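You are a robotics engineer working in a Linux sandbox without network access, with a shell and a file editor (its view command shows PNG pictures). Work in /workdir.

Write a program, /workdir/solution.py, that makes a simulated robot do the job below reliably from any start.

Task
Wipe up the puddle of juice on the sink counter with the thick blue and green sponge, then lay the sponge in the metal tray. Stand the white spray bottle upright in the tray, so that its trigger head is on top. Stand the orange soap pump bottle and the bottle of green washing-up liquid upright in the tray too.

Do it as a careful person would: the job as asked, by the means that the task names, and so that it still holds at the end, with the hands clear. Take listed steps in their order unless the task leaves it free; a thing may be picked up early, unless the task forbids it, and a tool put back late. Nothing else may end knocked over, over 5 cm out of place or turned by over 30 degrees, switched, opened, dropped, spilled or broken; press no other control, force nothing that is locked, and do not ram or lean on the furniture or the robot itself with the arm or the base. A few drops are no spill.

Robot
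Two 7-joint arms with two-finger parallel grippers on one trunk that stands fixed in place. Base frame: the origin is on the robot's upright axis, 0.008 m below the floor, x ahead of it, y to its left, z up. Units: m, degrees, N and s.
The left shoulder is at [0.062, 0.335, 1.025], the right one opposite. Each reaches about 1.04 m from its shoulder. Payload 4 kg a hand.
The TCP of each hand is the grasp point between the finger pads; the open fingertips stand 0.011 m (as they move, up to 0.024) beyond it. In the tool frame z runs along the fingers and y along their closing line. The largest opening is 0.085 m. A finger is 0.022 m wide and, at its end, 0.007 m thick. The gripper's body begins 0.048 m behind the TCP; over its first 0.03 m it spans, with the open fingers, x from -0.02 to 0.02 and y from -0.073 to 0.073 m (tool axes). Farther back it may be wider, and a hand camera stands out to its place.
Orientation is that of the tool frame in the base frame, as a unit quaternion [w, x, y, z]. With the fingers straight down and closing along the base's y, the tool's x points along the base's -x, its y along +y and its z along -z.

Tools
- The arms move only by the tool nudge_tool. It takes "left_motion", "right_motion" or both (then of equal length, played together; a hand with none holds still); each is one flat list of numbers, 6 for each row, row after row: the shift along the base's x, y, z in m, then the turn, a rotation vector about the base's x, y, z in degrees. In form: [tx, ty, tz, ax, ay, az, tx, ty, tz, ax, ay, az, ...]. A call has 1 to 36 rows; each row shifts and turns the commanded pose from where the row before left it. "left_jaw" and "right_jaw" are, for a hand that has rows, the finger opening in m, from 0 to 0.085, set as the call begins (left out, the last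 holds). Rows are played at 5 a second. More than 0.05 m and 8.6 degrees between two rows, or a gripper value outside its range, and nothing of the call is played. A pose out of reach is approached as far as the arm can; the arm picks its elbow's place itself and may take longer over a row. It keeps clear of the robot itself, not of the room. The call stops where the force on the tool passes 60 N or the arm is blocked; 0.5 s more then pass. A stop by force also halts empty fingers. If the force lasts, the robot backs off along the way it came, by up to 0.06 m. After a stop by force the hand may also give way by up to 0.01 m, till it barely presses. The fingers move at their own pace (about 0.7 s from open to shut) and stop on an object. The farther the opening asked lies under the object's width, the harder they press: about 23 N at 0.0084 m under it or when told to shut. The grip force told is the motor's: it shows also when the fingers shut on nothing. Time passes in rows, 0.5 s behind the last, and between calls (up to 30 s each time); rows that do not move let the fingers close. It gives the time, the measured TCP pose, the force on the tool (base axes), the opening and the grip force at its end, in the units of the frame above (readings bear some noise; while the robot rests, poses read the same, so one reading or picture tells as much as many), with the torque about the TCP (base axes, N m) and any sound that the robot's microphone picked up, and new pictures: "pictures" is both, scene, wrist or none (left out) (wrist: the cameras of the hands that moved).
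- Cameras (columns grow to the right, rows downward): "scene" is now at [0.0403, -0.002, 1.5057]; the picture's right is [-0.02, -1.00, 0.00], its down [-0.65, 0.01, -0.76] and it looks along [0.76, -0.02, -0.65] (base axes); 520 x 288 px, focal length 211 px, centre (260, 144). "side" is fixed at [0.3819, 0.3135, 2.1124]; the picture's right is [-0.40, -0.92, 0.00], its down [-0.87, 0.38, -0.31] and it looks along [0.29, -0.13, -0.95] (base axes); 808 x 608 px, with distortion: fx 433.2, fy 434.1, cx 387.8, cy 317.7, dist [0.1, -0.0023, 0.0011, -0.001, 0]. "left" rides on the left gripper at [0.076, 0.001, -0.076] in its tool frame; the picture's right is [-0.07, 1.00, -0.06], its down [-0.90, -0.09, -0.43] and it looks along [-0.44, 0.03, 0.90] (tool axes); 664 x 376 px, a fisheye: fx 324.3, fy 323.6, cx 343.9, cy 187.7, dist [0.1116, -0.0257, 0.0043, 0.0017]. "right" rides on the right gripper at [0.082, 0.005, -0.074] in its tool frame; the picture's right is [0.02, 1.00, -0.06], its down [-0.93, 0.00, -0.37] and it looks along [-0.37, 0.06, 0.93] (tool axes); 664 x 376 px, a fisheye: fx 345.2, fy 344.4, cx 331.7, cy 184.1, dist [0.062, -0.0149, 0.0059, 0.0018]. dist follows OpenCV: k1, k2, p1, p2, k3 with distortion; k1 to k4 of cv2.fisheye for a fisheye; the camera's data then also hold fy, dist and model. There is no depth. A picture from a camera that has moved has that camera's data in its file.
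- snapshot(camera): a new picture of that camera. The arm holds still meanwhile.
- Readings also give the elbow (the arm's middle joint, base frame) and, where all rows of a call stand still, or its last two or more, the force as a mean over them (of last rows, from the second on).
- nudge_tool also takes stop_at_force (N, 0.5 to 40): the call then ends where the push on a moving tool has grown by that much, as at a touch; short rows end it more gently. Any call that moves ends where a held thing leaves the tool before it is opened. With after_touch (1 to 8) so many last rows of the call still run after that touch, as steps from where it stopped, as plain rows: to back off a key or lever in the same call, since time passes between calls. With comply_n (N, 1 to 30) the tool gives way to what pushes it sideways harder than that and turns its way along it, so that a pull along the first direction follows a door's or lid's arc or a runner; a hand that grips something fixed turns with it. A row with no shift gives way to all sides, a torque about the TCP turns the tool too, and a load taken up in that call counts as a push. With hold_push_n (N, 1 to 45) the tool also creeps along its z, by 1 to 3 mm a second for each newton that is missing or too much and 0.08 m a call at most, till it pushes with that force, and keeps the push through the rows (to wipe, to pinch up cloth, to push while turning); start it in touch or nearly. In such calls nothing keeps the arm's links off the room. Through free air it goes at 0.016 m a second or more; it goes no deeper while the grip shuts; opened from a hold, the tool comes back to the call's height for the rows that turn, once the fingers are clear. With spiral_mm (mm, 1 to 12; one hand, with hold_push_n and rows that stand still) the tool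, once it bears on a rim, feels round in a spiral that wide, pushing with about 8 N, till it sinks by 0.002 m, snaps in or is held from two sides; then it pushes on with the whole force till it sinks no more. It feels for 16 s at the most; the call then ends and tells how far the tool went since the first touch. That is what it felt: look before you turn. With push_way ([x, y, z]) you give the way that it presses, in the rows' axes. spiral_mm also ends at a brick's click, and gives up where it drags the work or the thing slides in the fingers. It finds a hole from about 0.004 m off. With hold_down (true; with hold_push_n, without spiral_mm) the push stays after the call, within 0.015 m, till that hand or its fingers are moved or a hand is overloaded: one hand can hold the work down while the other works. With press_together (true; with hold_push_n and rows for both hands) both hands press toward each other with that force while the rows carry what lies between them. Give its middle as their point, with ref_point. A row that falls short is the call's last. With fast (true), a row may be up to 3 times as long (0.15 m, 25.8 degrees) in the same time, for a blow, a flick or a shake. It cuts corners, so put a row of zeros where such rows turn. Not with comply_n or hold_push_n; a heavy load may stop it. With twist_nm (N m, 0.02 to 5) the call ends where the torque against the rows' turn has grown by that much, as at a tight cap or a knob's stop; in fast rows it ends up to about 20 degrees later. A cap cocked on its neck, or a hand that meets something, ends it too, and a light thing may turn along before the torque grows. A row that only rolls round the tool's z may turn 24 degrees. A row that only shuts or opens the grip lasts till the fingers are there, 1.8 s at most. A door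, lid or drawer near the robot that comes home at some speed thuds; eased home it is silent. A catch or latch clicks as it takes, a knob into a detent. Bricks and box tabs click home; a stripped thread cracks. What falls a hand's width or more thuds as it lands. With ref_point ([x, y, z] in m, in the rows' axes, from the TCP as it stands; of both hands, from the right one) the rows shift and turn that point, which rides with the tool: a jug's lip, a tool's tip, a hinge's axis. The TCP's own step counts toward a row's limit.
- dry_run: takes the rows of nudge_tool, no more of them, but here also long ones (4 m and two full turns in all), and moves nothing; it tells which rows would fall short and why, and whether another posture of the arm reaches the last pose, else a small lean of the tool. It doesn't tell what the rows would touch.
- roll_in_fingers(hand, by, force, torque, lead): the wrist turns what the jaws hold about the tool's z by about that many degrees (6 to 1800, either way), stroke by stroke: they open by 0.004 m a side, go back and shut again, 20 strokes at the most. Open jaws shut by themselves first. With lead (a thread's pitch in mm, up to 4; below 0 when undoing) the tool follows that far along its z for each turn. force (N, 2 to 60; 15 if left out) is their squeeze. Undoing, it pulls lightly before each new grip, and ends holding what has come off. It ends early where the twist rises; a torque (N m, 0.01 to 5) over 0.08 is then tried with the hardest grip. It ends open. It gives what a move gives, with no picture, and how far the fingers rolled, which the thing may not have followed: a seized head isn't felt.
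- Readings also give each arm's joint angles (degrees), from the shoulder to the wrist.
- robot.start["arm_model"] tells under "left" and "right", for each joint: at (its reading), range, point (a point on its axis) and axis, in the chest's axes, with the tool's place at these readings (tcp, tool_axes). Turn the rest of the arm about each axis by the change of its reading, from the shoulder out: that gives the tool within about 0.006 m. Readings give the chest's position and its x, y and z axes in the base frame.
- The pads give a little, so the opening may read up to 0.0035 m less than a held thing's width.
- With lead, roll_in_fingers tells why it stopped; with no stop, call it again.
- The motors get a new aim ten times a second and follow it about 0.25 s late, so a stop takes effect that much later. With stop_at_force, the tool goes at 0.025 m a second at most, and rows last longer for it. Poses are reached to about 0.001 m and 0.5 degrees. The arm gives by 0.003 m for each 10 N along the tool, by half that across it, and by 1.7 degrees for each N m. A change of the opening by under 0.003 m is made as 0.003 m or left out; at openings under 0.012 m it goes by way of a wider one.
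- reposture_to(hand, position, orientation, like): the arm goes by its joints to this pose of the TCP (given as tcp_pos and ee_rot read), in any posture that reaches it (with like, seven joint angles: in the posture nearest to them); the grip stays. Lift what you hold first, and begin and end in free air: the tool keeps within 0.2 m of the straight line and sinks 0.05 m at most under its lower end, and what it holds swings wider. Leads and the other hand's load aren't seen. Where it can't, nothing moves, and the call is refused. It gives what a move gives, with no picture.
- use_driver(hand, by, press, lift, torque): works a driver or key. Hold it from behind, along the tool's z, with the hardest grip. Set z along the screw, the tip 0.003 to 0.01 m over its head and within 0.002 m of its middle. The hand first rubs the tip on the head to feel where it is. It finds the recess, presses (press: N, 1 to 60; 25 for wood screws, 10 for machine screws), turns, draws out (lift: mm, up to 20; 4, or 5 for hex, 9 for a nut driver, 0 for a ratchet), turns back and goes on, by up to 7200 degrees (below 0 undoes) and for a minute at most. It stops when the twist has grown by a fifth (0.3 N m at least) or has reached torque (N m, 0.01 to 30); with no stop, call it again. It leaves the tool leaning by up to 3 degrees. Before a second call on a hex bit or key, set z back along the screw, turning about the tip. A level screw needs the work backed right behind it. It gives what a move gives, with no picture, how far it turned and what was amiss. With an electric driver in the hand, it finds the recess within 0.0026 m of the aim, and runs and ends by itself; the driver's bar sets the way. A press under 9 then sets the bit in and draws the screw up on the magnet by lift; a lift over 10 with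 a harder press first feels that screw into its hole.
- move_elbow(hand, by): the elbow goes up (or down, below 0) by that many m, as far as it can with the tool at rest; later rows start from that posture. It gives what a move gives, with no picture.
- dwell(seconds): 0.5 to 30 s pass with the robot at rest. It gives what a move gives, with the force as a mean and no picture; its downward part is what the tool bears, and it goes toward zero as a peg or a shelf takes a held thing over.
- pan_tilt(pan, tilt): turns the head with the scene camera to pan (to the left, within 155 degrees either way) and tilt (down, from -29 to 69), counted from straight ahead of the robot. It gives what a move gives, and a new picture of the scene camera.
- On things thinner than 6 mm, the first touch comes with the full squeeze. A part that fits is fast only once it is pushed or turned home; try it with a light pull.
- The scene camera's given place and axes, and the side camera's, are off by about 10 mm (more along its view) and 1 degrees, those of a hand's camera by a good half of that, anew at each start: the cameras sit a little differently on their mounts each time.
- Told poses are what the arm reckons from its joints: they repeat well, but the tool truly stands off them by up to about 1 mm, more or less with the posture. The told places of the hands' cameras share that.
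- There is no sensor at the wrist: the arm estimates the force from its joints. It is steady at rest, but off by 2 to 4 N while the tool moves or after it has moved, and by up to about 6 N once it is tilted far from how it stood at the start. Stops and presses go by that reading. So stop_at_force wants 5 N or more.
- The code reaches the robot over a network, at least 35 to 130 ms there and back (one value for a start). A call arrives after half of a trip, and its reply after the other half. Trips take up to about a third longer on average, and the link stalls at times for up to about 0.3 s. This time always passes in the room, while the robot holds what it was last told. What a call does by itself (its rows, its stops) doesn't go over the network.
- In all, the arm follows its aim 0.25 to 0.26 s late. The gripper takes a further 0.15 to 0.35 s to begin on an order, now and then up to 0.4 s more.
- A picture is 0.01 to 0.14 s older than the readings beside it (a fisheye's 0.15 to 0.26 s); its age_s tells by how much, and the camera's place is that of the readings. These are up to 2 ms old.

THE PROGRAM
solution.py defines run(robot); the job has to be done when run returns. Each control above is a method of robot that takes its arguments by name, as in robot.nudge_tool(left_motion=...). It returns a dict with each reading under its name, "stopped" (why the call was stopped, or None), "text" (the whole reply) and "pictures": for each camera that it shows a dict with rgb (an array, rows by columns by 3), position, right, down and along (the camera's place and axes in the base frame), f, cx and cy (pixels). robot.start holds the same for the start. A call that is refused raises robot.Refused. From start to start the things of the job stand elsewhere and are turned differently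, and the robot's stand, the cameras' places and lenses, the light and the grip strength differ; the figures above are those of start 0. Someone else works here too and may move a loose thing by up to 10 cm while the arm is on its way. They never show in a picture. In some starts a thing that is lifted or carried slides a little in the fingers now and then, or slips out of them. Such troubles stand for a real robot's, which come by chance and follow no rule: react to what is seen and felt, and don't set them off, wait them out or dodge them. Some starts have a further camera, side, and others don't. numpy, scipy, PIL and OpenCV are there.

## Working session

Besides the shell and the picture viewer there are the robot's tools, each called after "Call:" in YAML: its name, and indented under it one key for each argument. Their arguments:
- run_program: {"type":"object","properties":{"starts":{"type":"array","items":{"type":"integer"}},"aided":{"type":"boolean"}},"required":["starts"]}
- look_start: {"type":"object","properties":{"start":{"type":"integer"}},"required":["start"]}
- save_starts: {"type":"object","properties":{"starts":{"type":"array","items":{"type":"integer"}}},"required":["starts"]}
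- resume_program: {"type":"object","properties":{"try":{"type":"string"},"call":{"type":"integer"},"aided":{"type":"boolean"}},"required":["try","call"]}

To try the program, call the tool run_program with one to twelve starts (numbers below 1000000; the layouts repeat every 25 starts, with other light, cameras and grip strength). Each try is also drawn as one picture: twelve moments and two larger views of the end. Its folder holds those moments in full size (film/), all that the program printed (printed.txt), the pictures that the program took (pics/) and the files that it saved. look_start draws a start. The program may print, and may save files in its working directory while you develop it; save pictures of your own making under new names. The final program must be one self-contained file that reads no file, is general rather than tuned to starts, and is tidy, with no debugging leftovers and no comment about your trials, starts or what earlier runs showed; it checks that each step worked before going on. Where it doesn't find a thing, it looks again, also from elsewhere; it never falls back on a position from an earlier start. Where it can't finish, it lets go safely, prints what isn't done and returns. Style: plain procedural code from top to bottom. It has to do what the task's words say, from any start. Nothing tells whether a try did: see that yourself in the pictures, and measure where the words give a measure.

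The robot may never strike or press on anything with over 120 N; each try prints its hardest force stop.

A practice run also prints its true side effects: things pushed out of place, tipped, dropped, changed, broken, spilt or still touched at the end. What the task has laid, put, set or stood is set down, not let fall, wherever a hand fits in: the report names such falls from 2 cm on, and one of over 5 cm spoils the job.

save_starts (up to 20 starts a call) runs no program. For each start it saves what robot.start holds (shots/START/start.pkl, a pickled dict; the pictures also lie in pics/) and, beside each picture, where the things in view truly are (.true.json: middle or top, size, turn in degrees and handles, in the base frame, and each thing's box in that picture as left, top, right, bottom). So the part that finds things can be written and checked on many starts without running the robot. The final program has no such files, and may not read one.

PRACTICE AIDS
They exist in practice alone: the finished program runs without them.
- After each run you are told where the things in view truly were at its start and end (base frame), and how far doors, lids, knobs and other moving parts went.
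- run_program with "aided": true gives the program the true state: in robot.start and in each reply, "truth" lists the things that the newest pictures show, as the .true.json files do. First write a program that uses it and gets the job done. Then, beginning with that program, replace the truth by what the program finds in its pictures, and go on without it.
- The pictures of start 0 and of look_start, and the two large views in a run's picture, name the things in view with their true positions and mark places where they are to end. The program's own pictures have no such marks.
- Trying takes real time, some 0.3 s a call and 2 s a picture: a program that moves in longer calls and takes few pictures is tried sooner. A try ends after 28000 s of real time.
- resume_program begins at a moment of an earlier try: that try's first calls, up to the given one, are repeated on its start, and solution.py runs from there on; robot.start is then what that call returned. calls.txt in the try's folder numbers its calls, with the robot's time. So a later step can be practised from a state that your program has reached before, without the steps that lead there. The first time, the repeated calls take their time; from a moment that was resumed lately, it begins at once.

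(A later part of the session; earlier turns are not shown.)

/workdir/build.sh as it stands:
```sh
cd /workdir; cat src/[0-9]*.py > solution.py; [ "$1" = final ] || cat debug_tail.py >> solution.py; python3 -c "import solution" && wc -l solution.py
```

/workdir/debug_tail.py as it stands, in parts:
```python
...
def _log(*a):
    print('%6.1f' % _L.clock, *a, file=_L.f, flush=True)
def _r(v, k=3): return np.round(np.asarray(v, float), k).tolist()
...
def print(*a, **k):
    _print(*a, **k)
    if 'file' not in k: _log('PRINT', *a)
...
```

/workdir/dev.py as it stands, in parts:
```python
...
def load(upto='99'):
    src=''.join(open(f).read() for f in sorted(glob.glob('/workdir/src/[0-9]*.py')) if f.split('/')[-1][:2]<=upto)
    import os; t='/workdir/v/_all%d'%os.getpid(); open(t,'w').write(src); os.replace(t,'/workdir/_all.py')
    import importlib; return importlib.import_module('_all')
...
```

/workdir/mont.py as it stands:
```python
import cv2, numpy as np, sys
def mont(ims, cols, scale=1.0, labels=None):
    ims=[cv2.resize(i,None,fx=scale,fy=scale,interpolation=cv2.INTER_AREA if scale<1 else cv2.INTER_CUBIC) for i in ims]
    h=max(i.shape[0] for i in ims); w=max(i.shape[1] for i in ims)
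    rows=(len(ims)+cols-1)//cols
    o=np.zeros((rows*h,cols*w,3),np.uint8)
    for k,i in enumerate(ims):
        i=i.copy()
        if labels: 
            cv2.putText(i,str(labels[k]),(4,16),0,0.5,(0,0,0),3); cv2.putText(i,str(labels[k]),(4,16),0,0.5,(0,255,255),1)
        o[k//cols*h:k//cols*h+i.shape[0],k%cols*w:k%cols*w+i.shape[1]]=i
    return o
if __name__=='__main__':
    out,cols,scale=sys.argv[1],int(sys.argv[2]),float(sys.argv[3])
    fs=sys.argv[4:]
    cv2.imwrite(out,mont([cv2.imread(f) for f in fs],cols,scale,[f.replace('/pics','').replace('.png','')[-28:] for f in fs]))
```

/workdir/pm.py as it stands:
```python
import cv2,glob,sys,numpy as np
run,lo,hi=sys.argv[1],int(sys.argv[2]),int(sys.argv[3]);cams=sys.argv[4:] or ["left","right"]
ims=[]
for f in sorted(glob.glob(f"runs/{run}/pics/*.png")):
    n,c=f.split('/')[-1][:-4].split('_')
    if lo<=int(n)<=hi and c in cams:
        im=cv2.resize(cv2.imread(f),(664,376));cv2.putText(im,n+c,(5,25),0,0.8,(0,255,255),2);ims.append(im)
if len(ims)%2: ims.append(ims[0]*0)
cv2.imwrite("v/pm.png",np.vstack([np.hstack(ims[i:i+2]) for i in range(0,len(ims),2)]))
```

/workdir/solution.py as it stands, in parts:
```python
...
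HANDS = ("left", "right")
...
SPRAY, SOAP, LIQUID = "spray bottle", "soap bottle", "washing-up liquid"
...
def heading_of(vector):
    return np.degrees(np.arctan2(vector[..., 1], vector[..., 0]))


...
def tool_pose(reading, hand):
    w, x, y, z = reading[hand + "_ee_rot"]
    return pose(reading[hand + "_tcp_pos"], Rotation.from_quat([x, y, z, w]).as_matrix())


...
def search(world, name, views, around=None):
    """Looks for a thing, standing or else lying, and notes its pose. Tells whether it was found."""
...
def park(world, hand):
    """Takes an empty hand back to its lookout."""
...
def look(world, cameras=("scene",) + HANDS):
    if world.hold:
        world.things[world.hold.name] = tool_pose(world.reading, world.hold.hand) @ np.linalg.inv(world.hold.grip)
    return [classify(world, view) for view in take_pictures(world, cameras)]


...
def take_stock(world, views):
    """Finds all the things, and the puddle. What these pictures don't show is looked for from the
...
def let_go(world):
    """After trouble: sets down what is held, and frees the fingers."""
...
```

View /workdir/v/pm.png

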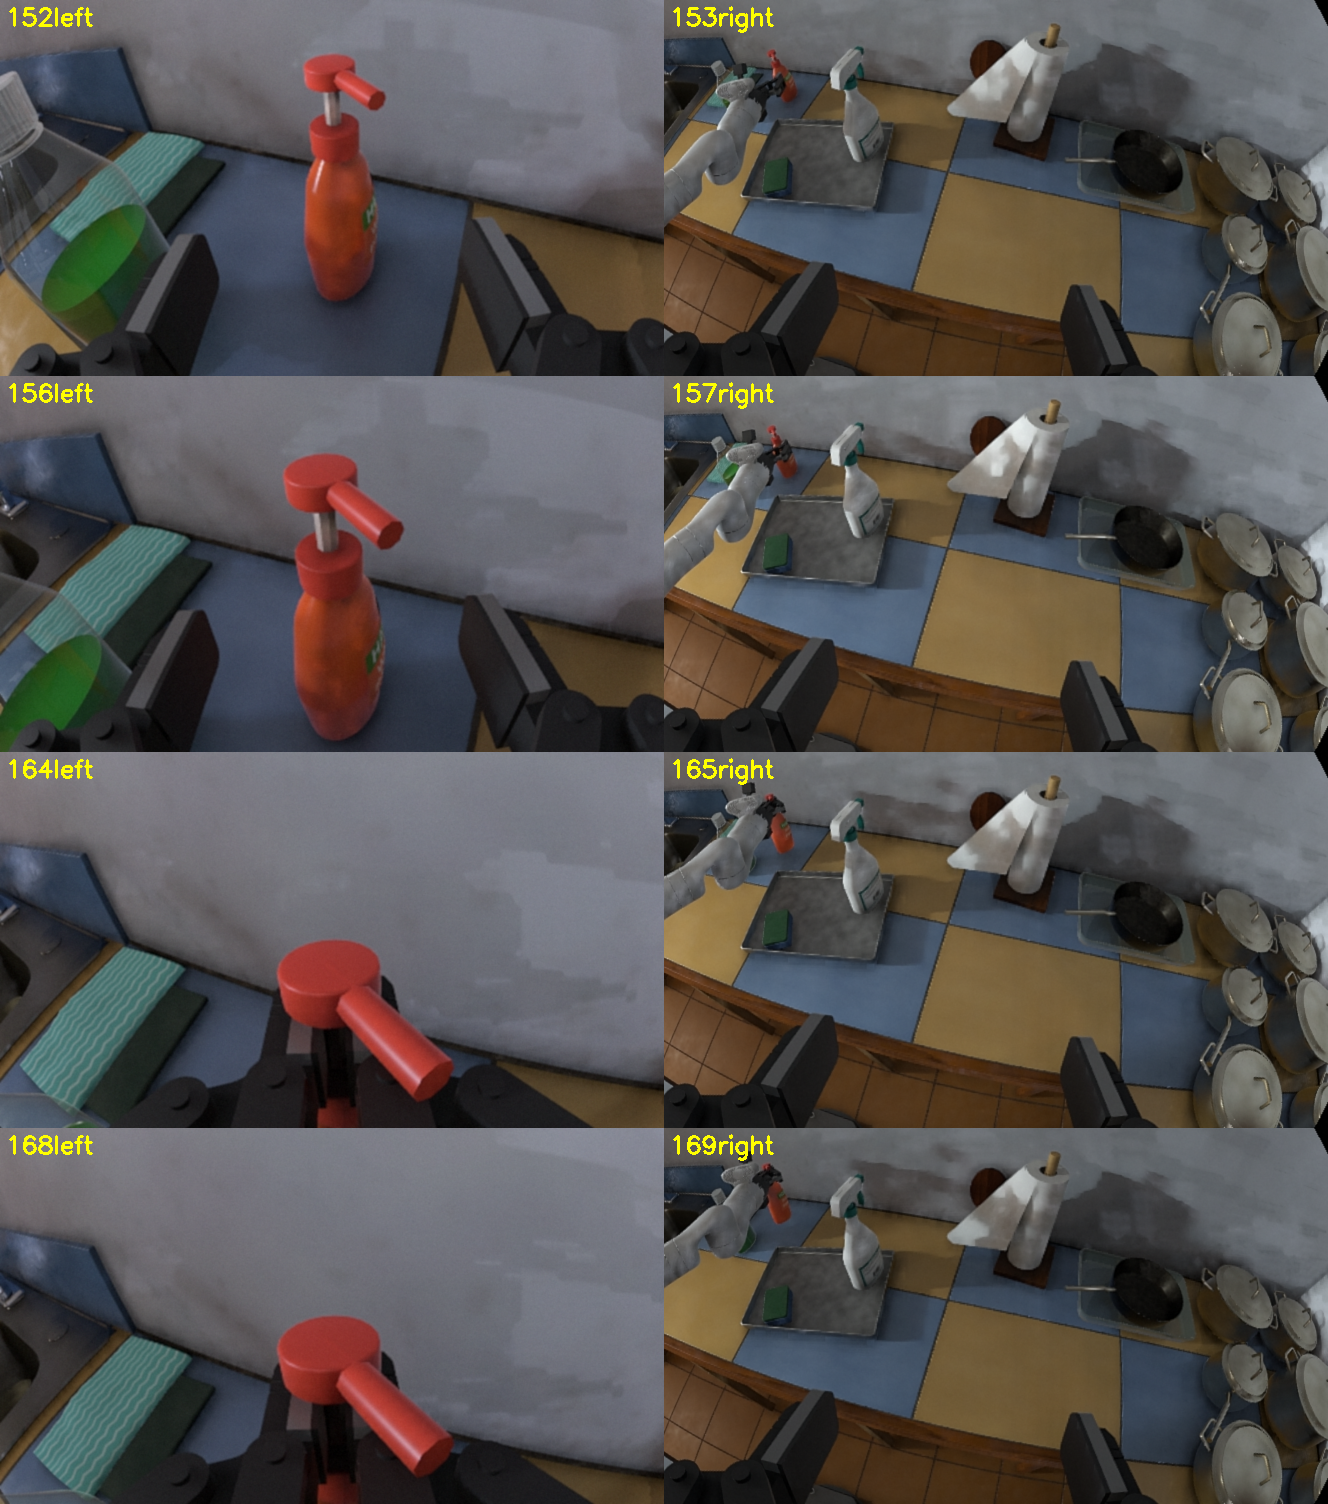

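```bash
cd /workdir && python3 pm.py 035_start5115 175 188; for n in 156 164 168 177; do python3 -c "
import json;d=json.load(open('runs/035_start5115/pics/${n}_left.json'));print($n,{k:d[k] for k in ('position','along','right')})"; done
```

```text
156 {'position': [0.8356, 0.08, 1.1492], 'along': [0.6885, 0.3256, -0.648], 'right': [0.3725, -0.9254, -0.0693]}
164 {'position': [0.8798, 0.1006, 1.1832], 'along': [0.695, 0.315, -0.6463], 'right': [0.367, -0.9284, -0.0578]}
168 {'position': [0.8796, 0.1002, 1.206], 'along': [0.6954, 0.3152, -0.6458], 'right': [0.366, -0.9287, -0.059]}
177 {'position': [0.8571, 0.0911, 1.1622], 'along': [0.6956, 0.3166, -0.6449], 'right': [0.3659, -0.9286, -0.0612]}
```

View /workdir/v/pm.png

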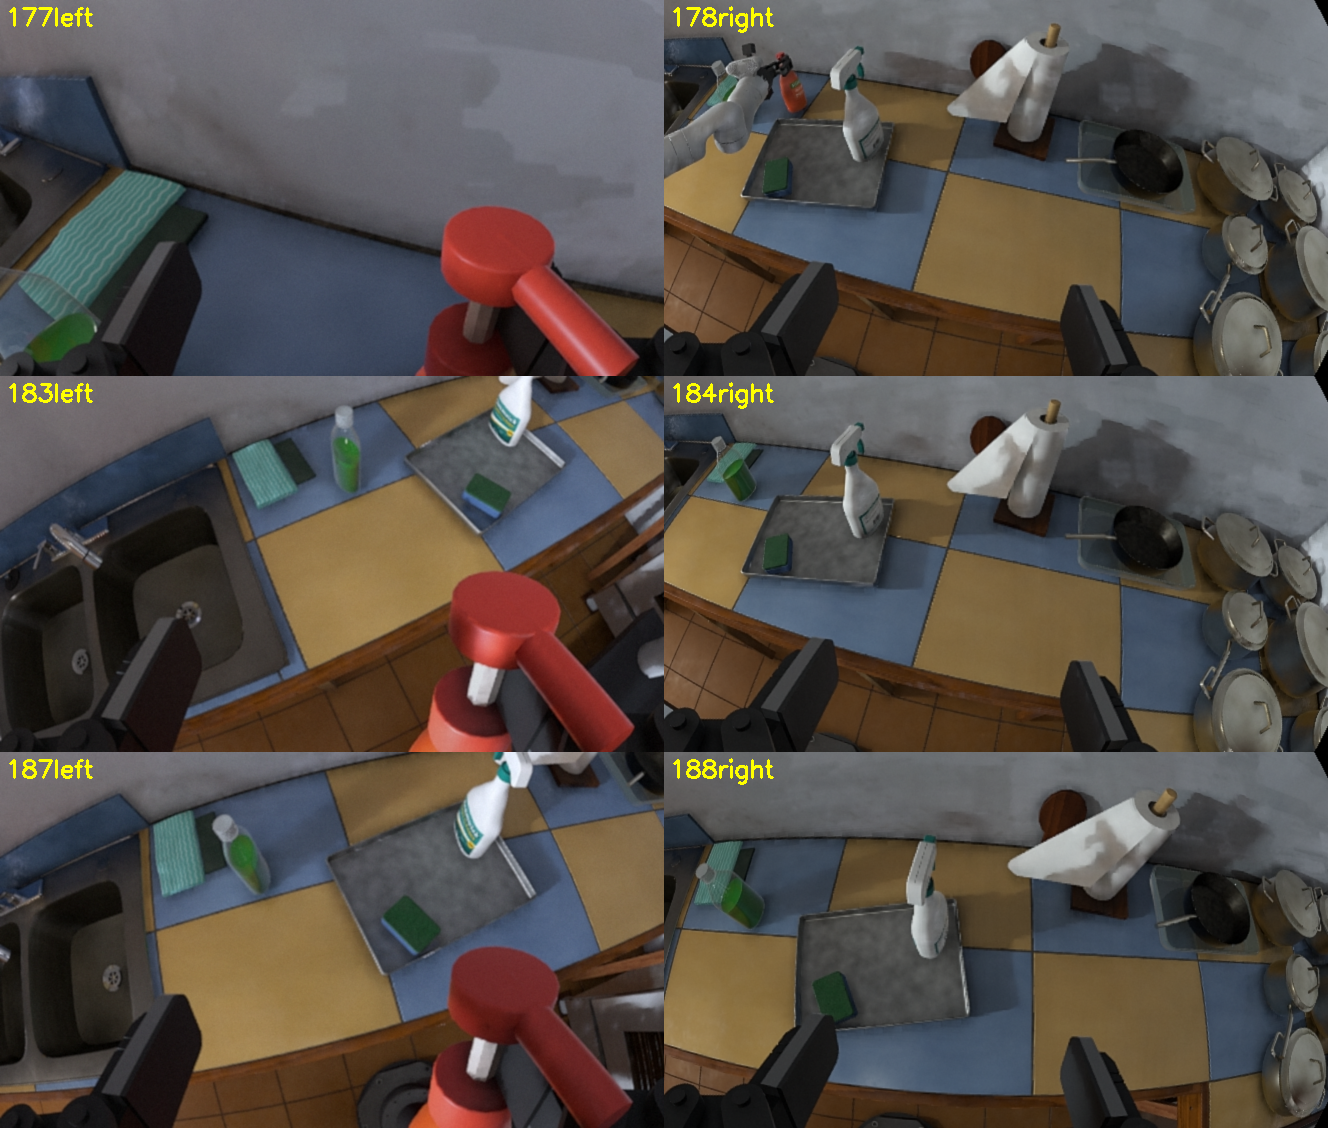

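```bash
cd /workdir && cp solution.py solution_final_v5.py && cat debug_tail.py resume_tail.py fn.sh && bash build.sh
```

```text
# ================================================================ development logging
import pickle as _pk, time as _time, traceback as _tb
_L = SimpleNamespace(f=None, n=0, truth={}, k=0, clock=0)
_NAMES = {'spray bottle': SPRAY, 'hand soap bottle': SOAP, 'washing-up liquid bottle': LIQUID, 'baking tray': TRAY, 'sponge': SPONGE}
_MID = {SPRAY: (0.003, 0, 0.135), SOAP: (0, 0, 0.069), LIQUID: (0, 0, 0.1015), TRAY: (0, 0, 0.0125), SPONGE: (0, 0, 0.016), TOWEL: (0, 0, 0)}
def wrap(a): return (a + 180) % 360 - 180
def _log(*a):
    print('%6.1f' % _L.clock, *a, file=_L.f, flush=True)
def _r(v, k=3): return np.round(np.asarray(v, float), k).tolist()
def _err(name, place):
    c = transform(place, [_MID[name]])[0]; t = _L.truth.get(name)
    s = '%s at %s yaw %.0f tilt %.0f' % (name[:6], _r(c), heading_of(place[:3, 0]), tilt_of(place))
    if t: s += ' ERR %s' % np.int32(np.round((c - t['centre']) * 1000)).tolist() + (' dyaw %.0f truetilt %s' % (wrap(2 * (heading_of(place[:3, 0]) - t['yaw'])) / 2, t['tilt']) if 'yaw' in t else '')
    return s
class _Robot:
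    def __init__(s, r): s.r, s.start, s.Refused = r, r.start, r.Refused
    def __getattr__(s, name):
        def call(**kw):
            _L.n += 1
            try: rep = getattr(s.r, name)(**kw)
            except s.Refused as e:
                _log('#%d' % _L.n, name, 'REFUSED', e); raise
            _L.clock = rep.get('clock', _L.clock); ch = ''
            for t in rep.get('truth') or []:
                n = _NAMES.get(t['name'])
                if n:
                    o = _L.truth.get(n)
                    if o and (length(np.subtract(o['centre'], t['centre'])) > 0.0025 or abs(o.get('tilt', 0) - t.get('tilt', 0)) > 1): ch += ' T:%s %s y%s t%s' % (n[:4], t['centre'], t.get('yaw'), t.get('tilt'))
                    _L.truth[n] = t
            if name != 'snapshot':
                h = kw.get('hand') or ('left' if 'left_motion' in kw else 'right')
                _log('#%d' % _L.n, name[:5], h[0], len(kw.get(h + '_motion', [])) // 6, {k: v for k, v in kw.items() if k[-6:] != 'motion' and k not in ('hand', 'position', 'orientation', 'like', 'push_way')} or '', rep[h + '_tcp_pos'], 'F', rep[h + '_force'], 'w', rep[h + '_width'], rep[h + '_grip_force'], 'q', np.int32(rep[h + '_joint angles']).tolist(), (rep['stopped'] or '').replace('the force on the tool changed by as much as was asked', 'FORCE')[11:130], [(k, rep[k]) for k in rep if k not in s.start and 'allow' not in k and k != 'taken' and 'mean f' not in k and 'stopped in' not in k] or '', ch)
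            elif ch: _log('#%d' % _L.n, 'snap', ch)
            return rep
        return call
def _dump(world, views, tag):
    _L.k += 1
    w = {k: v for k, v in vars(world).items() if k not in ('robot', 'reading', 'views')}
    strip = lambda r: {k: v for k, v in r.items() if k != 'pictures'}
    vs = [dict({k: x for k, x in vars(v).items() if k not in ('colours', 'hidden')}, reading=strip(v.reading), rgb=cv2.imencode('.png', v.rgb)[1]) for v in views]
    _pk.dump(dict(world=dict(w, reading=strip(world.reading)), views=vs, truth=dict(_L.truth), call=_L.n), open('look%02d.pkl' % _L.k, 'wb'))
    _log('LOOK', _L.k, tag)
def _hook(name, after):
    f = globals()[name]
    def g(*a, **k):
        r = f(*a, **k); after(r, *a, **k); return r
    globals()[name] = g
_hook('look', lambda r, w, *a, **k: _dump(w, r, ''))
_hook('find_counter', lambda r, w, v: _dump(w, v, 'survey h %.4f front %.3f back %.3f' % (w.height, w.front, w.back)))
_hook('find', lambda r, w, n, *a, **k: _log('  find', k or '', _err(n, r[0]), 'q %.2f' % r[1]))
_hook('relocate', lambda r, w, n, *a, **k: _log('  reloc', r, _err(n, w.things[n])))
_hook('locate_in_hand', lambda r, w, h, v: _log('  INHAND', _err(h.name, r), 'slid %.0f' % (1000 * (np.linalg.inv(r) @ tool_pose(w.reading, h.hand) - h.taken)[2, 3]), '| before', _err(h.name, w.things[h.name])[6:]))
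_hook('find_puddle', lambda r, *a, **k: _log('  puddle', r and (_r(r.outline.mean(0)), 'tint %.3f' % r.tint)))
_hook('redness', lambda r, *a: _log('  redness', len(r), _r(np.percentile(np.r_[r, 0], (50, 98)))))
def _plan(p, w, n, *a, **k):
    if 'effort' not in k:
        if not np.isfinite(p.cost): return _log('PICK', n, 'none')
        g = p.hold.grip
        _log('PICK %s %s az %.0f pitch %.0f h %.3f skew %.0f cost %.1f' % (n, p.hold.hand, heading_of(g[:3, 2] + 1e-3 * g[:3, 0]), np.degrees(np.arcsin(-g[2, 2])), g[2, 3], length(turn_between(w.things[n] @ g, p.arrival)), p.cost))
_hook('plan_pick', _plan)
_run, _print = run, print
def print(*a, **k):
    _print(*a, **k)
    if 'file' not in k: _log('PRINT', *a)
def run(robot):
    _L.f = open('log.txt', 'w'); _L.n = _L.k = 0; _L.truth = {}; t = _time.time()
    try: _run(_Robot(robot))
    except Exception: _log(_tb.format_exc()); raise
    _log('END real %.0f s cpu %.0f s' % (_time.time() - t, _time.process_time()))

# ---- practice harness: goes on from a logged look
def survey(world):
    d = _pk.load(open('/workdir/runs/RUN/lookKK.pkl', 'rb'))
    vars(world).update({k: v for k, v in d['world'].items() if k != 'reading'})
    if world.hold:
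        inspect_hold(world)
        world.hold.taken = world.hold.grip
        let_go(world)
    for hand in HANDS:
        park(world, hand)
    take_stock(world, look(world))
L () 
{ 
    grep -v "reloc \|LOOK" runs/$1/log.txt | awk -v a=$2 -v b=$3 '$1>a && $1<b' | sed "s/; the commanded pose.*got//; s/ | before.*//; s/, approached as far as the arm can//" | cut -c1-${4:-250}
}
T () { # T run before after : log around each trouble
  for t in $(grep "PRINT Trouble" runs/$1/log.txt | awk '{print $1}' | uniq | head -${4:-3}); do grep PICK runs/$1/log.txt | awk -v t=$t '$1<t' | tail -1; L $1 $(python3 -c "print($t-$2)") $(python3 -c "print($t+$3)") 330 | sed 's/ q \[[^]]*\]//; s/; the commanded.*one//; s/stop_at_force/saf/' | cut -c1-200; echo; done; }
S () { L $1 ${2:-0} ${3:-9999} 330 | sed 's/ q \[[^]]*\]//; s/; the commanded.*one//; s/stop_at_force/saf/' | cut -c1-${4:-200}; }
1652 solution.py
```

Call:
run_program:
  starts: [5115]
  aided: true

```text
start 5115: the program ran to its end; ended at 250 s after 211 calls; force stops 0; side effects: none; picture: runs/036_start5115/film.png
truly, at the start (base frame, m): sponge middle [0.733, 0.344, 0.932]; baking tray middle [0.724, -0.095, 0.928], turned 99.0 degrees; spray bottle middle [0.62, -0.502, 1.051], turned 162.0 degrees; hand soap bottle middle [0.936, 0.129, 0.985], turned -3.0 degrees; washing-up liquid bottle middle [0.833, 0.24, 1.017], turned -1.0 degrees
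truly, at the end (base frame, m): sponge middle [0.648, -0.014, 0.936]; baking tray middle [0.724, -0.095, 0.928], turned 99.0 degrees; spray bottle middle [0.8, -0.207, 1.055], turned 171.0 degrees; hand soap bottle middle [0.666, -0.24, 0.989], turned -23.0 degrees; washing-up liquid bottle middle [0.763, 0.028, 1.021], turned -27.0 degrees
truly, parts that move: spray bottle trigger turns from 0 (shut) to 20 (open) degrees: -0 at the start, -0 to -0 on the way, -0 at the end; hand soap pump slides from 0 (shut) to 12 (open) mm: -0 at the start, -0 to -0 on the way, -0 at the end; hanging paper towel turns from 0 (shut) to 50 (open) degrees: -0 at the start, -0 to -0 on the way, -0 at the end
Done.
```

```bash
cd /workdir && grep -n "PICK\|LOOK" runs/036_start5115/log.txt | awk '/PICK soap/{f=1} f' | head -8; . fn.sh; t=$(grep "PICK soap" runs/036_start5115/log.txt | awk '{print $1}'); S 036_start5115 $t $(python3 -c "print($t+32)")
```

```text
180: 148.9 PICK soap bottle left az 8 pitch 12 h 0.132 skew 0 cost 3.2
183: 161.7 LOOK 22 
190: 163.8 LOOK 23 
201: 173.1 LOOK 24 
208: 175.8 LOOK 25 
215: 179.4 LOOK 26 
222: 182.5 LOOK 27 
229: 185.6 LOOK 28 
 157.4 #115 repos l 0  [0.4864, 0.0757, 1.4277] F [0.8, -0.9, -2.2] w 0.0851 0.1   
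 161.7 #116 nudge l 15 {'left_jaw': 0.075} [0.8331, 0.1129, 1.0654] F [1.2, 0.3, -2.3] w 0.0752 0.1   
 163.8 #120 nudge l 6  [0.883, 0.118, 1.0569] F [1.0, -0.4, -2.8] w 0.0752 0.1   
 165.5 #124 nudge l 4  [0.9104, 0.1243, 1.0495] F [1.3, -0.2, -1.2] w 0.0752 0.0   
 167.0 #125 nudge l 5 {'saf': 12} [0.9299, 0.1267, 1.0455] F [0.8, 0.1, -2.4] w 0.0752 0.0   
 168.8 #126 nudge l 1 {'left_jaw': 0.0} [0.9299, 0.1272, 1.0454] F [0.6, 0.1, -2.7] w 0.0256 31.6   
 171.4 #127 move_ l 0 {'by': 0.3} [0.9298, 0.1271, 1.0455] F [0.5, 0.5, -1.8] w 0.0256 31.9  [('left hand out of reach', 'row 1')] 
 173.1 #128 nudge l 5  [0.9298, 0.1267, 1.0901] F [2.6, -0.7, -6.2] w 0.0256 32.4    T:soap [0.936, 0.128, 1.03] y-3.0 t0
 173.1   INHAND soap b at [0.937, 0.131, 1.027] yaw -0 tilt 2 ERR [1, 3, -3] dyaw 3 truetilt 0 slid 0
 175.8 #132 nudge l 8  [0.8658, 0.0794, 1.093] F [1.4, 0.0, -6.3] w 0.0256 31.9    T:soap [0.872, 0.081, 1.032] y-4.0 t0
 175.8   INHAND soap b at [0.873, 0.084, 1.03] yaw -1 tilt 2 ERR [1, 3, -2] dyaw 3 truetilt 0 slid 0
 179.4 #136 nudge l 12  [0.7772, 0.0114, 1.0919] F [1.9, 0.9, -6.1] w 0.0256 31.4    T:soap [0.783, 0.012, 1.031] y-5.0 t0
 179.4   INHAND soap b at [0.784, 0.015, 1.029] yaw -1 tilt 2 ERR [1, 3, -3] dyaw 4 truetilt 0 slid 0
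```

```bash
cd /workdir && diff -r src src_v5 && cat > resume3_tail.py <<'E'


# ---- practice harness: goes on from the slip of 035_start5115 (call 148)
def survey(world):
    d = _pk.load(open('/workdir/runs/036_start5115/look23.pkl', 'rb'))
    vars(world).update({k: v for k, v in d['world'].items() if k != 'reading'})
    tool = tool_pose(world.reading, 'left')
    tool[2, 3] = world.things[SOAP][2, 3] + 0.132
    grip = np.linalg.inv(world.things[SOAP]) @ tool
    _log('GRIP', _r(grip[:3, 3]), 'az', heading_of(grip[:3, 2]), 'pitch', np.degrees(np.arcsin(-grip[2, 2])), world.reading['left_width'], world.reading['left_grip_force'])
    world.hold = SimpleNamespace(name=SOAP, hand='left', grip=grip, taken=grip, width=0.026)
    let_go(world)
    for hand in HANDS:
        park(world, hand)
    take_stock(world, look(world))
def work(world): pass
E
bash build.sh && cat resume3_tail.py >> solution.py
```

```text
1652 solution.py
```

Call:
resume_program:
  try: "035_start5115"
  call: 148
  aided: true

```text
start 5115: the program ran to its end; ended at 275 s after 44 calls; force stops 0; side effects: hand soap is still touched; hand soap pump is still touched; picture: runs/037_start5115/film.png
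truly, at the start (base frame, m): sponge middle [0.733, 0.344, 0.932]; baking tray middle [0.724, -0.095, 0.928], turned 99.0 degrees; spray bottle middle [0.62, -0.502, 1.051], turned 162.0 degrees; hand soap bottle middle [0.936, 0.129, 0.985], turned -3.0 degrees; washing-up liquid bottle middle [0.833, 0.24, 1.017], turned -1.0 degrees
truly, at the end (base frame, m): sponge middle [0.616, -0.047, 0.936]; baking tray middle [0.703, -0.114, 0.928], turned 106.0 degrees; spray bottle middle [0.791, -0.215, 1.055], turned 178.0 degrees; hand soap bottle middle [0.336, 0.42, 1.386], turned -72.0 degrees; washing-up liquid bottle middle [0.833, 0.24, 1.017], turned -1.0 degrees; hand soap pump middle [0.386, 0.402, 1.466], slid to -0.0 (shut 0.0, open 0.012)
truly, parts that move: spray bottle trigger turns from 0 (shut) to 20 (open) degrees: -0 at the start, -0 to -0 on the way, -0 at the end; hand soap pump slides from 0 (shut) to 12 (open) mm: -0 at the start, -0 to -0 on the way, -0 at the end; hanging paper towel turns from 0 (shut) to 50 (open) degrees: -0 at the start, -0 to -0 on the way, -0 at the end
Not done: the soap bottle isn't in the tray as asked; the washing-up liquid isn't in the tray as asked.
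```

```bash
cd /workdir && grep -v "reloc" runs/037_start5115/log.txt | sed "s/; the commanded pose.*got//; s/, approached as far as the arm can//; s/ q \[[^]]*\]//; s/; the commanded.*one//; s/stop_at_force/saf/" | cut -c1-260 | head -40; grep reloc runs/037_start5115/log.txt | head -5 | cut -c1-200
```

```text
   0.0 GRIP [-0.006, -0.004, 0.132] az 21.768149844639176 pitch 11.911198075146196 0.0072 31.7
   0.0 LOOK 1 
   0.0   INHAND soap b at [0.925, 0.131, 0.999] yaw 9 tilt 6 ERR [7, 13, -14] dyaw 14 truetilt 14 slid 32 | before  at [0.939, 0.13, 1.03] yaw 1 tilt 0 ERR [21, 12, 17] dyaw 6 truetilt 14
 203.4 #4 nudge l 4  [0.9174, 0.1318, 1.0931] F [2.4, -0.2, -5.7] w 0.0072 31.2    T:soap [0.91, 0.122, 1.014] y-6.0 t11
 206.0 #5 nudge l 10 {'saf': 6} [0.9175, 0.1316, 1.0674] F [1.7, -0.9, -2.1] w 0.0072 31.7 row 10 (left hand): FORCE   T:soap [0.91, 0.121, 0.988] y-5.0 t11
 206.0 LOOK 2 
 206.0   INHAND soap b at [0.919, 0.138, 0.972] yaw 7 tilt 0 ERR [9, 17, -16] dyaw 12 truetilt 11 slid 33 | before  at [0.92, 0.133, 0.972] yaw 9 tilt 1 ERR [10, 12, -16] dyaw 14 truetilt 11
 207.5 #9 nudge l 1 {'left_jaw': 0.0142} [0.9175, 0.1316, 1.067] F [1.8, -0.9, -3.0] w 0.0141 0.1   
 208.9 #10 nudge l 4  [0.9175, 0.1319, 1.0662] F [2.2, -1.0, -2.7] w 0.0141 0.1    T:soap [0.908, 0.12, 0.987] y-5.0 t9
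 210.0 #11 nudge l 1 {'left_jaw': 0.0281} [0.9175, 0.132, 1.066] F [2.2, -0.8, -2.6] w 0.028 0.1   
 211.2 #12 nudge l 3 {'saf': 8} [0.9171, 0.1315, 1.0658] F [1.6, -0.8, 1.7] w 0.028 0.0   
 212.1 #13 nudge l 2  [0.9176, 0.1321, 1.0659] F [2.1, -1.2, -1.3] w 0.028 0.3   
 213.7 #14 nudge l 1 {'left_jaw': 0.085} [0.9175, 0.1315, 1.0652] F [1.8, -0.3, -4.7] w 0.0851 0.0    T:soap [0.907, 0.092, 0.988] y-21.0 t10
 215.0 #15 nudge l 4  [0.895, 0.1223, 1.0688] F [1.8, -1.2, -4.7] w 0.0851 0.1    T:soap [0.886, 0.073, 0.991] y-18.0 t10
 215.0 LOOK 3 
 215.0   find  soap b at [0.88, 0.066, 0.983] yaw 139 tilt 0 ERR [-6, -7, -8] dyaw -23 truetilt 10 q 0.06
 217.0 #19 nudge l 5  [0.8408, 0.0993, 1.0762] F [3.0, -0.7, -4.6] w 0.0851 0.0    T:spon [0.625, -0.037, 0.936] yNone tNone T:tray [0.709, -0.108, 0.928] y104.0 t0 T:spra [0.793, -0.213, 1.055] y175.0 t0 T:soap [0.837, 0.052, 0.998] y-18.0 t7
 220.7 #20 nudge l 14  [0.4642, 0.0425, 1.4281] F [0.2, 0.1, -5.4] w 0.0851 0.1    T:spon [0.616, -0.047, 0.936] yNone tNone T:tray [0.703, -0.114, 0.928] y106.0 t0 T:spra [0.791, -0.215, 1.055] y178.0 t0 T:soap [0.382, 0.042, 1.381] y-82.0 t47
 224.3 #21 repos l 0  [0.4038, 0.4378, 1.4445] F [1.2, 0.1, -4.9] w 0.0851 0.0    T:soap [0.333, 0.418, 1.387] y-68.0 t37
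 224.3 LOOK 4 
 224.3   find  soap b at [0.839, 0.241, 0.983] yaw -40 tilt 0 ERR [505, -177, -403] dyaw 28 truetilt 37 q 0.00
 224.3   find {'upset': True} soap b at [0.809, -0.201, 0.987] yaw -60 tilt 0 ERR [475, -619, -399] dyaw 8 truetilt 37 q 0.00
 224.3   find  sponge at [0.618, -0.048, 0.934] yaw 34 tilt 0 ERR [2, -1, -2] q 0.85
 224.3   find  tray at [0.702, -0.114, 0.926] yaw 107 tilt 0 ERR [-1, 0, -2] dyaw 1 truetilt 0 q 0.85
 224.3   find  soap b at [0.437, 0.212, 0.983] yaw -179 tilt 0 ERR [103, -206, -403] dyaw 69 truetilt 37 q 0.14
 224.3   find {'upset': True} soap b at [0.42, 0.197, 0.936] yaw 52 tilt 90 ERR [86, -221, -450] dyaw -60 truetilt 37 q 0.18
 231.0 #25 repos l 0  [0.5225, 0.1366, 1.4441] F [1.9, -1.0, -5.6] w 0.0851 0.0    T:soap [0.447, 0.108, 1.398] y-64.0 t49
 234.8 #26 repos r 0  [0.5565, -0.2663, 1.4443] F [-2.0, 0.5, 2.9] w 0.0851 0.0   
 238.9 #29 repos l 0  [0.4043, 0.4367, 1.4445] F [1.4, -0.3, -4.4] w 0.0851 0.1    T:soap [0.335, 0.418, 1.386] y-70.0 t37
 242.8 #30 repos r 0  [0.3632, -0.5247, 1.4448] F [-1.2, 1.2, 0.4] w 0.0851 0.0   
 242.8   find  soap b at [0.841, 0.242, 0.983] yaw -40 tilt 0 ERR [506, -176, -403] dyaw 31 truetilt 37 q 0.00
 242.8   find {'upset': True} soap b at [0.405, 0.218, 0.946] yaw -120 tilt 90 ERR [70, -200, -440] dyaw -49 truetilt 37 q 0.17
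 242.8   find  soap b at [0.443, 0.202, 0.983] yaw -31 tilt 0 ERR [108, -216, -403] dyaw 40 truetilt 37 q 0.15
 242.8   find {'upset': True} soap b at [0.417, 0.205, 0.936] yaw 60 tilt 90 ERR [82, -213, -450] dyaw -49 truetilt 37 q 0.17
 242.8 #31 reposture_to REFUSED it found no way there; nothing moved
 248.8 #32 nudge l 6  [0.533, 0.4782, 1.4461] F [1.1, -0.8, -4.7] w 0.0851 0.1  [('left hand out of reach', 'row 4 (row 4: joint 6 at its end (1 is at the shoulder); short by 0.041 m and 3.0 degrees)')]  T:soap [0.457, 0.466, 1.396] y-77.0 t45
 248.8 #33 reposture_to REFUSED it found no way there; nothing moved
 251.2 #34 nudge r 6  [0.476, -0.5973, 1.4452] F [-1.4, 0.6, 1.9] w 0.0851 0.1  [('right hand out of reach', 'row 4 (row 4: joint 6 at its end (1 is at the shoulder); short by 0.041 m and 3.0 degrees)')] 
 254.4 #37 repos l 0  [0.4036, 0.4371, 1.4447] F [0.9, -0.8, -5.8] w 0.0851 0.0    T:soap [0.335, 0.418, 1.386] y-71.0 t36
 257.6 #38 repos r 0  [0.3628, -0.5244, 1.4449] F [-1.0, 1.1, 0.7] w 0.0851 0.0   
   0.0   reloc True spray  at [0.8, -0.201, 1.053] yaw -6 tilt 0 ERR [2, 5, -2] dyaw 4 truetilt 0
   0.0   reloc True sponge at [0.646, -0.017, 0.934] yaw 28 tilt 0 ERR [1, -1, -2]
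   0.0   reloc False washin at [0.835, 0.242, 1.015] yaw -1 tilt 0 ERR [2, 2, -2] dyaw 0 truetilt 0
   0.0   reloc True tray at [0.722, -0.098, 0.926] yaw 100 tilt 0 ERR [-2, -3, -2] dyaw 1 truetilt 0
 206.0   reloc True spray  at [0.8, -0.201, 1.053] yaw -6 tilt 0 ERR [2, 5, -2] dyaw 4 truetilt 0
```

```bash
cd /workdir && cat dev.py | head -80; cat lk.py; cat > t57.py <<'E'
import glob,pickle,numpy as np,re
import solution as M
from types import SimpleNamespace
for d in sorted(glob.glob('runs/0[2-3]*_start*')):
    try: log=open(d+'/log.txt').read()
    except: continue
    if not re.search(r' w 0\.00[5-9]\d* [1-9]\d',log): continue
    for f in sorted(glob.glob(d+'/look*.pkl')):
        x=pickle.load(open(f,'rb'));h=x['world'].get('hold')
        if h and h.name==M.SOAP and 0.004<x['world']['reading'][h.hand+'_width']<0.02 and M.SOAP in x['truth']:
            tool=M.tool_pose(x['world']['reading'],h.hand);t=x['truth'][M.SOAP]
            c=(np.array(t['centre'])-tool[:3,3])@tool[:3,:3]
            print(f[5:],'w %.4f'%x['world']['reading'][h.hand+'_width'],'pitch %.0f'%np.degrees(np.arcsin(-tool[2,2])),'spout rel %.0f'%((127-M.heading_of(h.grip[:3,2])+180)%360-180),'centre in tool',np.int32(c*1000),'tilt',t.get('tilt'))
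E
bash build.sh final; python3 t57.py
```

```text
import glob,pickle,json,sys,time
from mont import mont
def load(upto='99'):
    src=''.join(open(f).read() for f in sorted(glob.glob('/workdir/src/[0-9]*.py')) if f.split('/')[-1][:2]<=upto)
    import os; t='/workdir/v/_all%d'%os.getpid(); open(t,'w').write(src); os.replace(t,'/workdir/_all.py')
    import importlib; return importlib.import_module('_all')
def surveys():
    d={}
    for f in glob.glob('/workdir/runs/00[56]_start*/survey.pkl'):
        d[int(f.split('start')[1].split('/')[0])]=f
    for s in sorted(d): yield s,pickle.load(open(d[s],'rb'))
def truth0(s):
    d={}
    for f in glob.glob(f'/workdir/shots/{s}/pics/*.true.json'):
        for o in json.load(open(f))['things']: d[o['name']]=o
    return d
def survey_world(M,o):
    import numpy as np
    w=M.SimpleNamespace(arms={h:M.arm_from_model(o[0],h) for h in M.HANDS},casts={},things={},shapes=dict(M.SHAPES),mounts={c:np.eye(4) for c in('left','right','scene')})
    views=[M.make_view(w,c,p,r) for r in o for c,p in r['pictures'].items() if c!='side' and not (c=='scene' and r is o[0])]
    return w,views
def true_poses(M,things):
    import numpy as np
    d={o['name']:o for o in things} if isinstance(things,list) else things; out={}
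    for n,k in(('spray bottle',M.SPRAY),('hand soap bottle',M.SOAP),('washing-up liquid bottle',M.LIQUID),('baking tray',M.TRAY)):
        if n in d:
            o=d[n]; yaw=o['yaw']+(180 if k==M.SPRAY else 0)
            if k==M.SPRAY and 'spray bottle trigger' in d and o['tilt']<30:
                t=np.array(d['spray bottle trigger']['centre'])-o['centre']
                if abs(M.wrap(M.heading_of(t)-yaw))>90: yaw+=180
            p=np.array(o['centre'])-[0,0,o['size'][2]/2]
            if k==M.SPRAY: p=p-0.003*M.direction(yaw)
            out[k]=M.pose(p,M.turn_about_z(yaw))
    if 'sponge' in d:
        o=d['sponge']; c=np.array(o['corners'])[:,:2]; a,b=c[1]-c[0]+c[2]-c[3],c[2]-c[1]+c[3]-c[0]
        e=a if np.linalg.norm(a)>np.linalg.norm(b) else b
        out[M.SPONGE]=M.pose(np.array(o['centre'])-[0,0,0.0165],M.turn_about_z(M.heading_of(e)))
    return out
def calibrated(M,only=None):
    cal=pickle.load(open('/workdir/cal.pkl','rb'))
    for s,o in surveys():
        if only and s not in only: continue
        w,views=survey_world(M,o); w.mounts,w.casts,w.height=cal[s]
        for v in views: v.pose=v.told@w.mounts[v.camera]; M.classify(w,v)
        yield s,w,views
def overlay(M,view,shape,place,size=220,colour=None,draw=True):
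    import numpy as np,cv2
    px=M.project(view,M.transform(place,M.corners(shape))); c=(px.max(0)+px.min(0))/2; r=np.ptp(px,axis=0).max()*0.6; k=size/2/r
    A=np.array([[k,0,size/2-k*c[0]],[0,k,size/2-k*c[1]]])
    src=view.rgb[...,::-1] if colour is None else np.uint8(np.dstack([view.colours[colour]*255]*3))
    im=cv2.warpAffine(np.ascontiguousarray(src),A,(size,size),flags=cv2.INTER_CUBIC)
    for col,p in shape if draw else []:
        h=cv2.convexHull(np.int32(((M.project(view,M.transform(place,p))-c)*k+size/2)*16)); cv2.polylines(im,[h],True,(255,0,255),1,cv2.LINE_AA,4)
    return im
"""Helpers for the look dumps."""
import pickle, glob, sys, cv2, numpy as np
from types import SimpleNamespace
import dev
def run_dir(r):
    return sorted(glob.glob('/workdir/runs/%03d_start%s' % (int(str(r).split(':')[0]), (str(r) + ':*').split(':')[1])))[0]
def load_look(M, r, k, classify=True):
    d = pickle.load(open('%s/look%02d.pkl' % (run_dir(r), int(k)), 'rb'))
    w = SimpleNamespace(**d['world'])
    vs = []
    for v in d['views']:
        v = SimpleNamespace(**v); v.rgb = cv2.imdecode(v.rgb, 1)
        vs.append(M.classify(w, v) if classify else v)
    tray = w.shapes[M.TRAY]; w.shapes = dict(M.SHAPES); w.shapes[M.TRAY] = M.tray_shape(2 * M.corners(tray)[:, 0].max() + 0.0003)
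    return w, vs, d['truth']
def draw(M, w, v, things=None, scale=1, mask=True):
    im = cv2.resize(v.rgb, None, fx=scale, fy=scale, interpolation=cv2.INTER_CUBIC)
    if mask:
        cs, _ = cv2.findContours(cv2.resize(np.uint8(v.hidden), None, fx=scale, fy=scale, interpolation=0), cv2.RETR_LIST, cv2.CHAIN_APPROX_NONE)
        cv2.drawContours(im, cs, -1, (255, 0, 0), 1)
    for n, p in (things or w.things).items():
        for c, pts in w.shapes[n]:
            px = (M.project(v, M.transform(p, pts)) + .5) * scale - .5
            if abs(px).max() < 3000: cv2.polylines(im, [cv2.convexHull(np.int32(np.round(px * 16)))], True, (255, 0, 255), 1, cv2.LINE_AA, 4)
    return im
def sheet(rows, path):
    rows = [np.hstack([np.pad(i, ((0, max(j.shape[0] for j in r) - i.shape[0]), (0, 0), (0, 0))) for i in r]) for r in rows]
    W = max(r.shape[1] for r in rows)
    cv2.imwrite(path, np.vstack([np.pad(r, ((0, 0), (0, W - r.shape[1]), (0, 0))) for r in rows])[..., ::-1])
if __name__ == '__main__':
    M = dev.load(); rows = []
    for k in sys.argv[2:]:
        w, vs, t = load_look(M, sys.argv[1], k)
        rows.append([draw(M, w, v) for v in vs])
    sheet(rows, '/workdir/v/lk.png')
1581 solution.py
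037_start5115/look01.pkl w 0.0072 pitch 12 spout rel 105 centre in tool [-82   1   0] tilt 14
037_start5115/look02.pkl w 0.0072 pitch 7 spout rel 114 centre in tool [-80   0   0] tilt 11
```

```bash
cd /workdir && ls runs | sed 's/_.*//' | uniq -c | tr '\n' ' '; echo; ls runs/*/log.txt | wc -l; ls runs/*/look01.pkl | wc -l; grep -l " w 0\.0[01][0-9]* [1-9][0-9]" runs/*/log.txt | while read f; do echo "$f $(grep -o ' w 0\.0[01][0-9]* [1-9][0-9]' $f | awk '{printf "%.3f\n",$2}' | sort | uniq -c | tr '\n' ' ' | tr -s ' ')"; done | tail -40; grep -c "soap bottle has slid" runs/0[23]*/log.txt | grep -v ":0"; python3 lk.py 37:5115 1 2 3
```

```text
      1 002       1 003       2 004      10 005       8 006       1 007       1 008       1 009       6 010       1 011       8 012       1 013       4 014       8 015       6 016      12 017       2 018      10 019       1 020      12 021       1 022       1 023       1 024       1 025      12 026       1 027       1 028       1 029       6 030       1 031      12 032      12 033      12 034      12 035       1 036       1 037 
123
123
runs/037_start5115/log.txt  2 0.007 
runs/021_start61/log.txt:1
runs/030_start2/log.txt:1
runs/032_start80/log.txt:1
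runs/032_start82/log.txt:1
runs/033_start100/log.txt:2
runs/033_start107/log.txt:1
```

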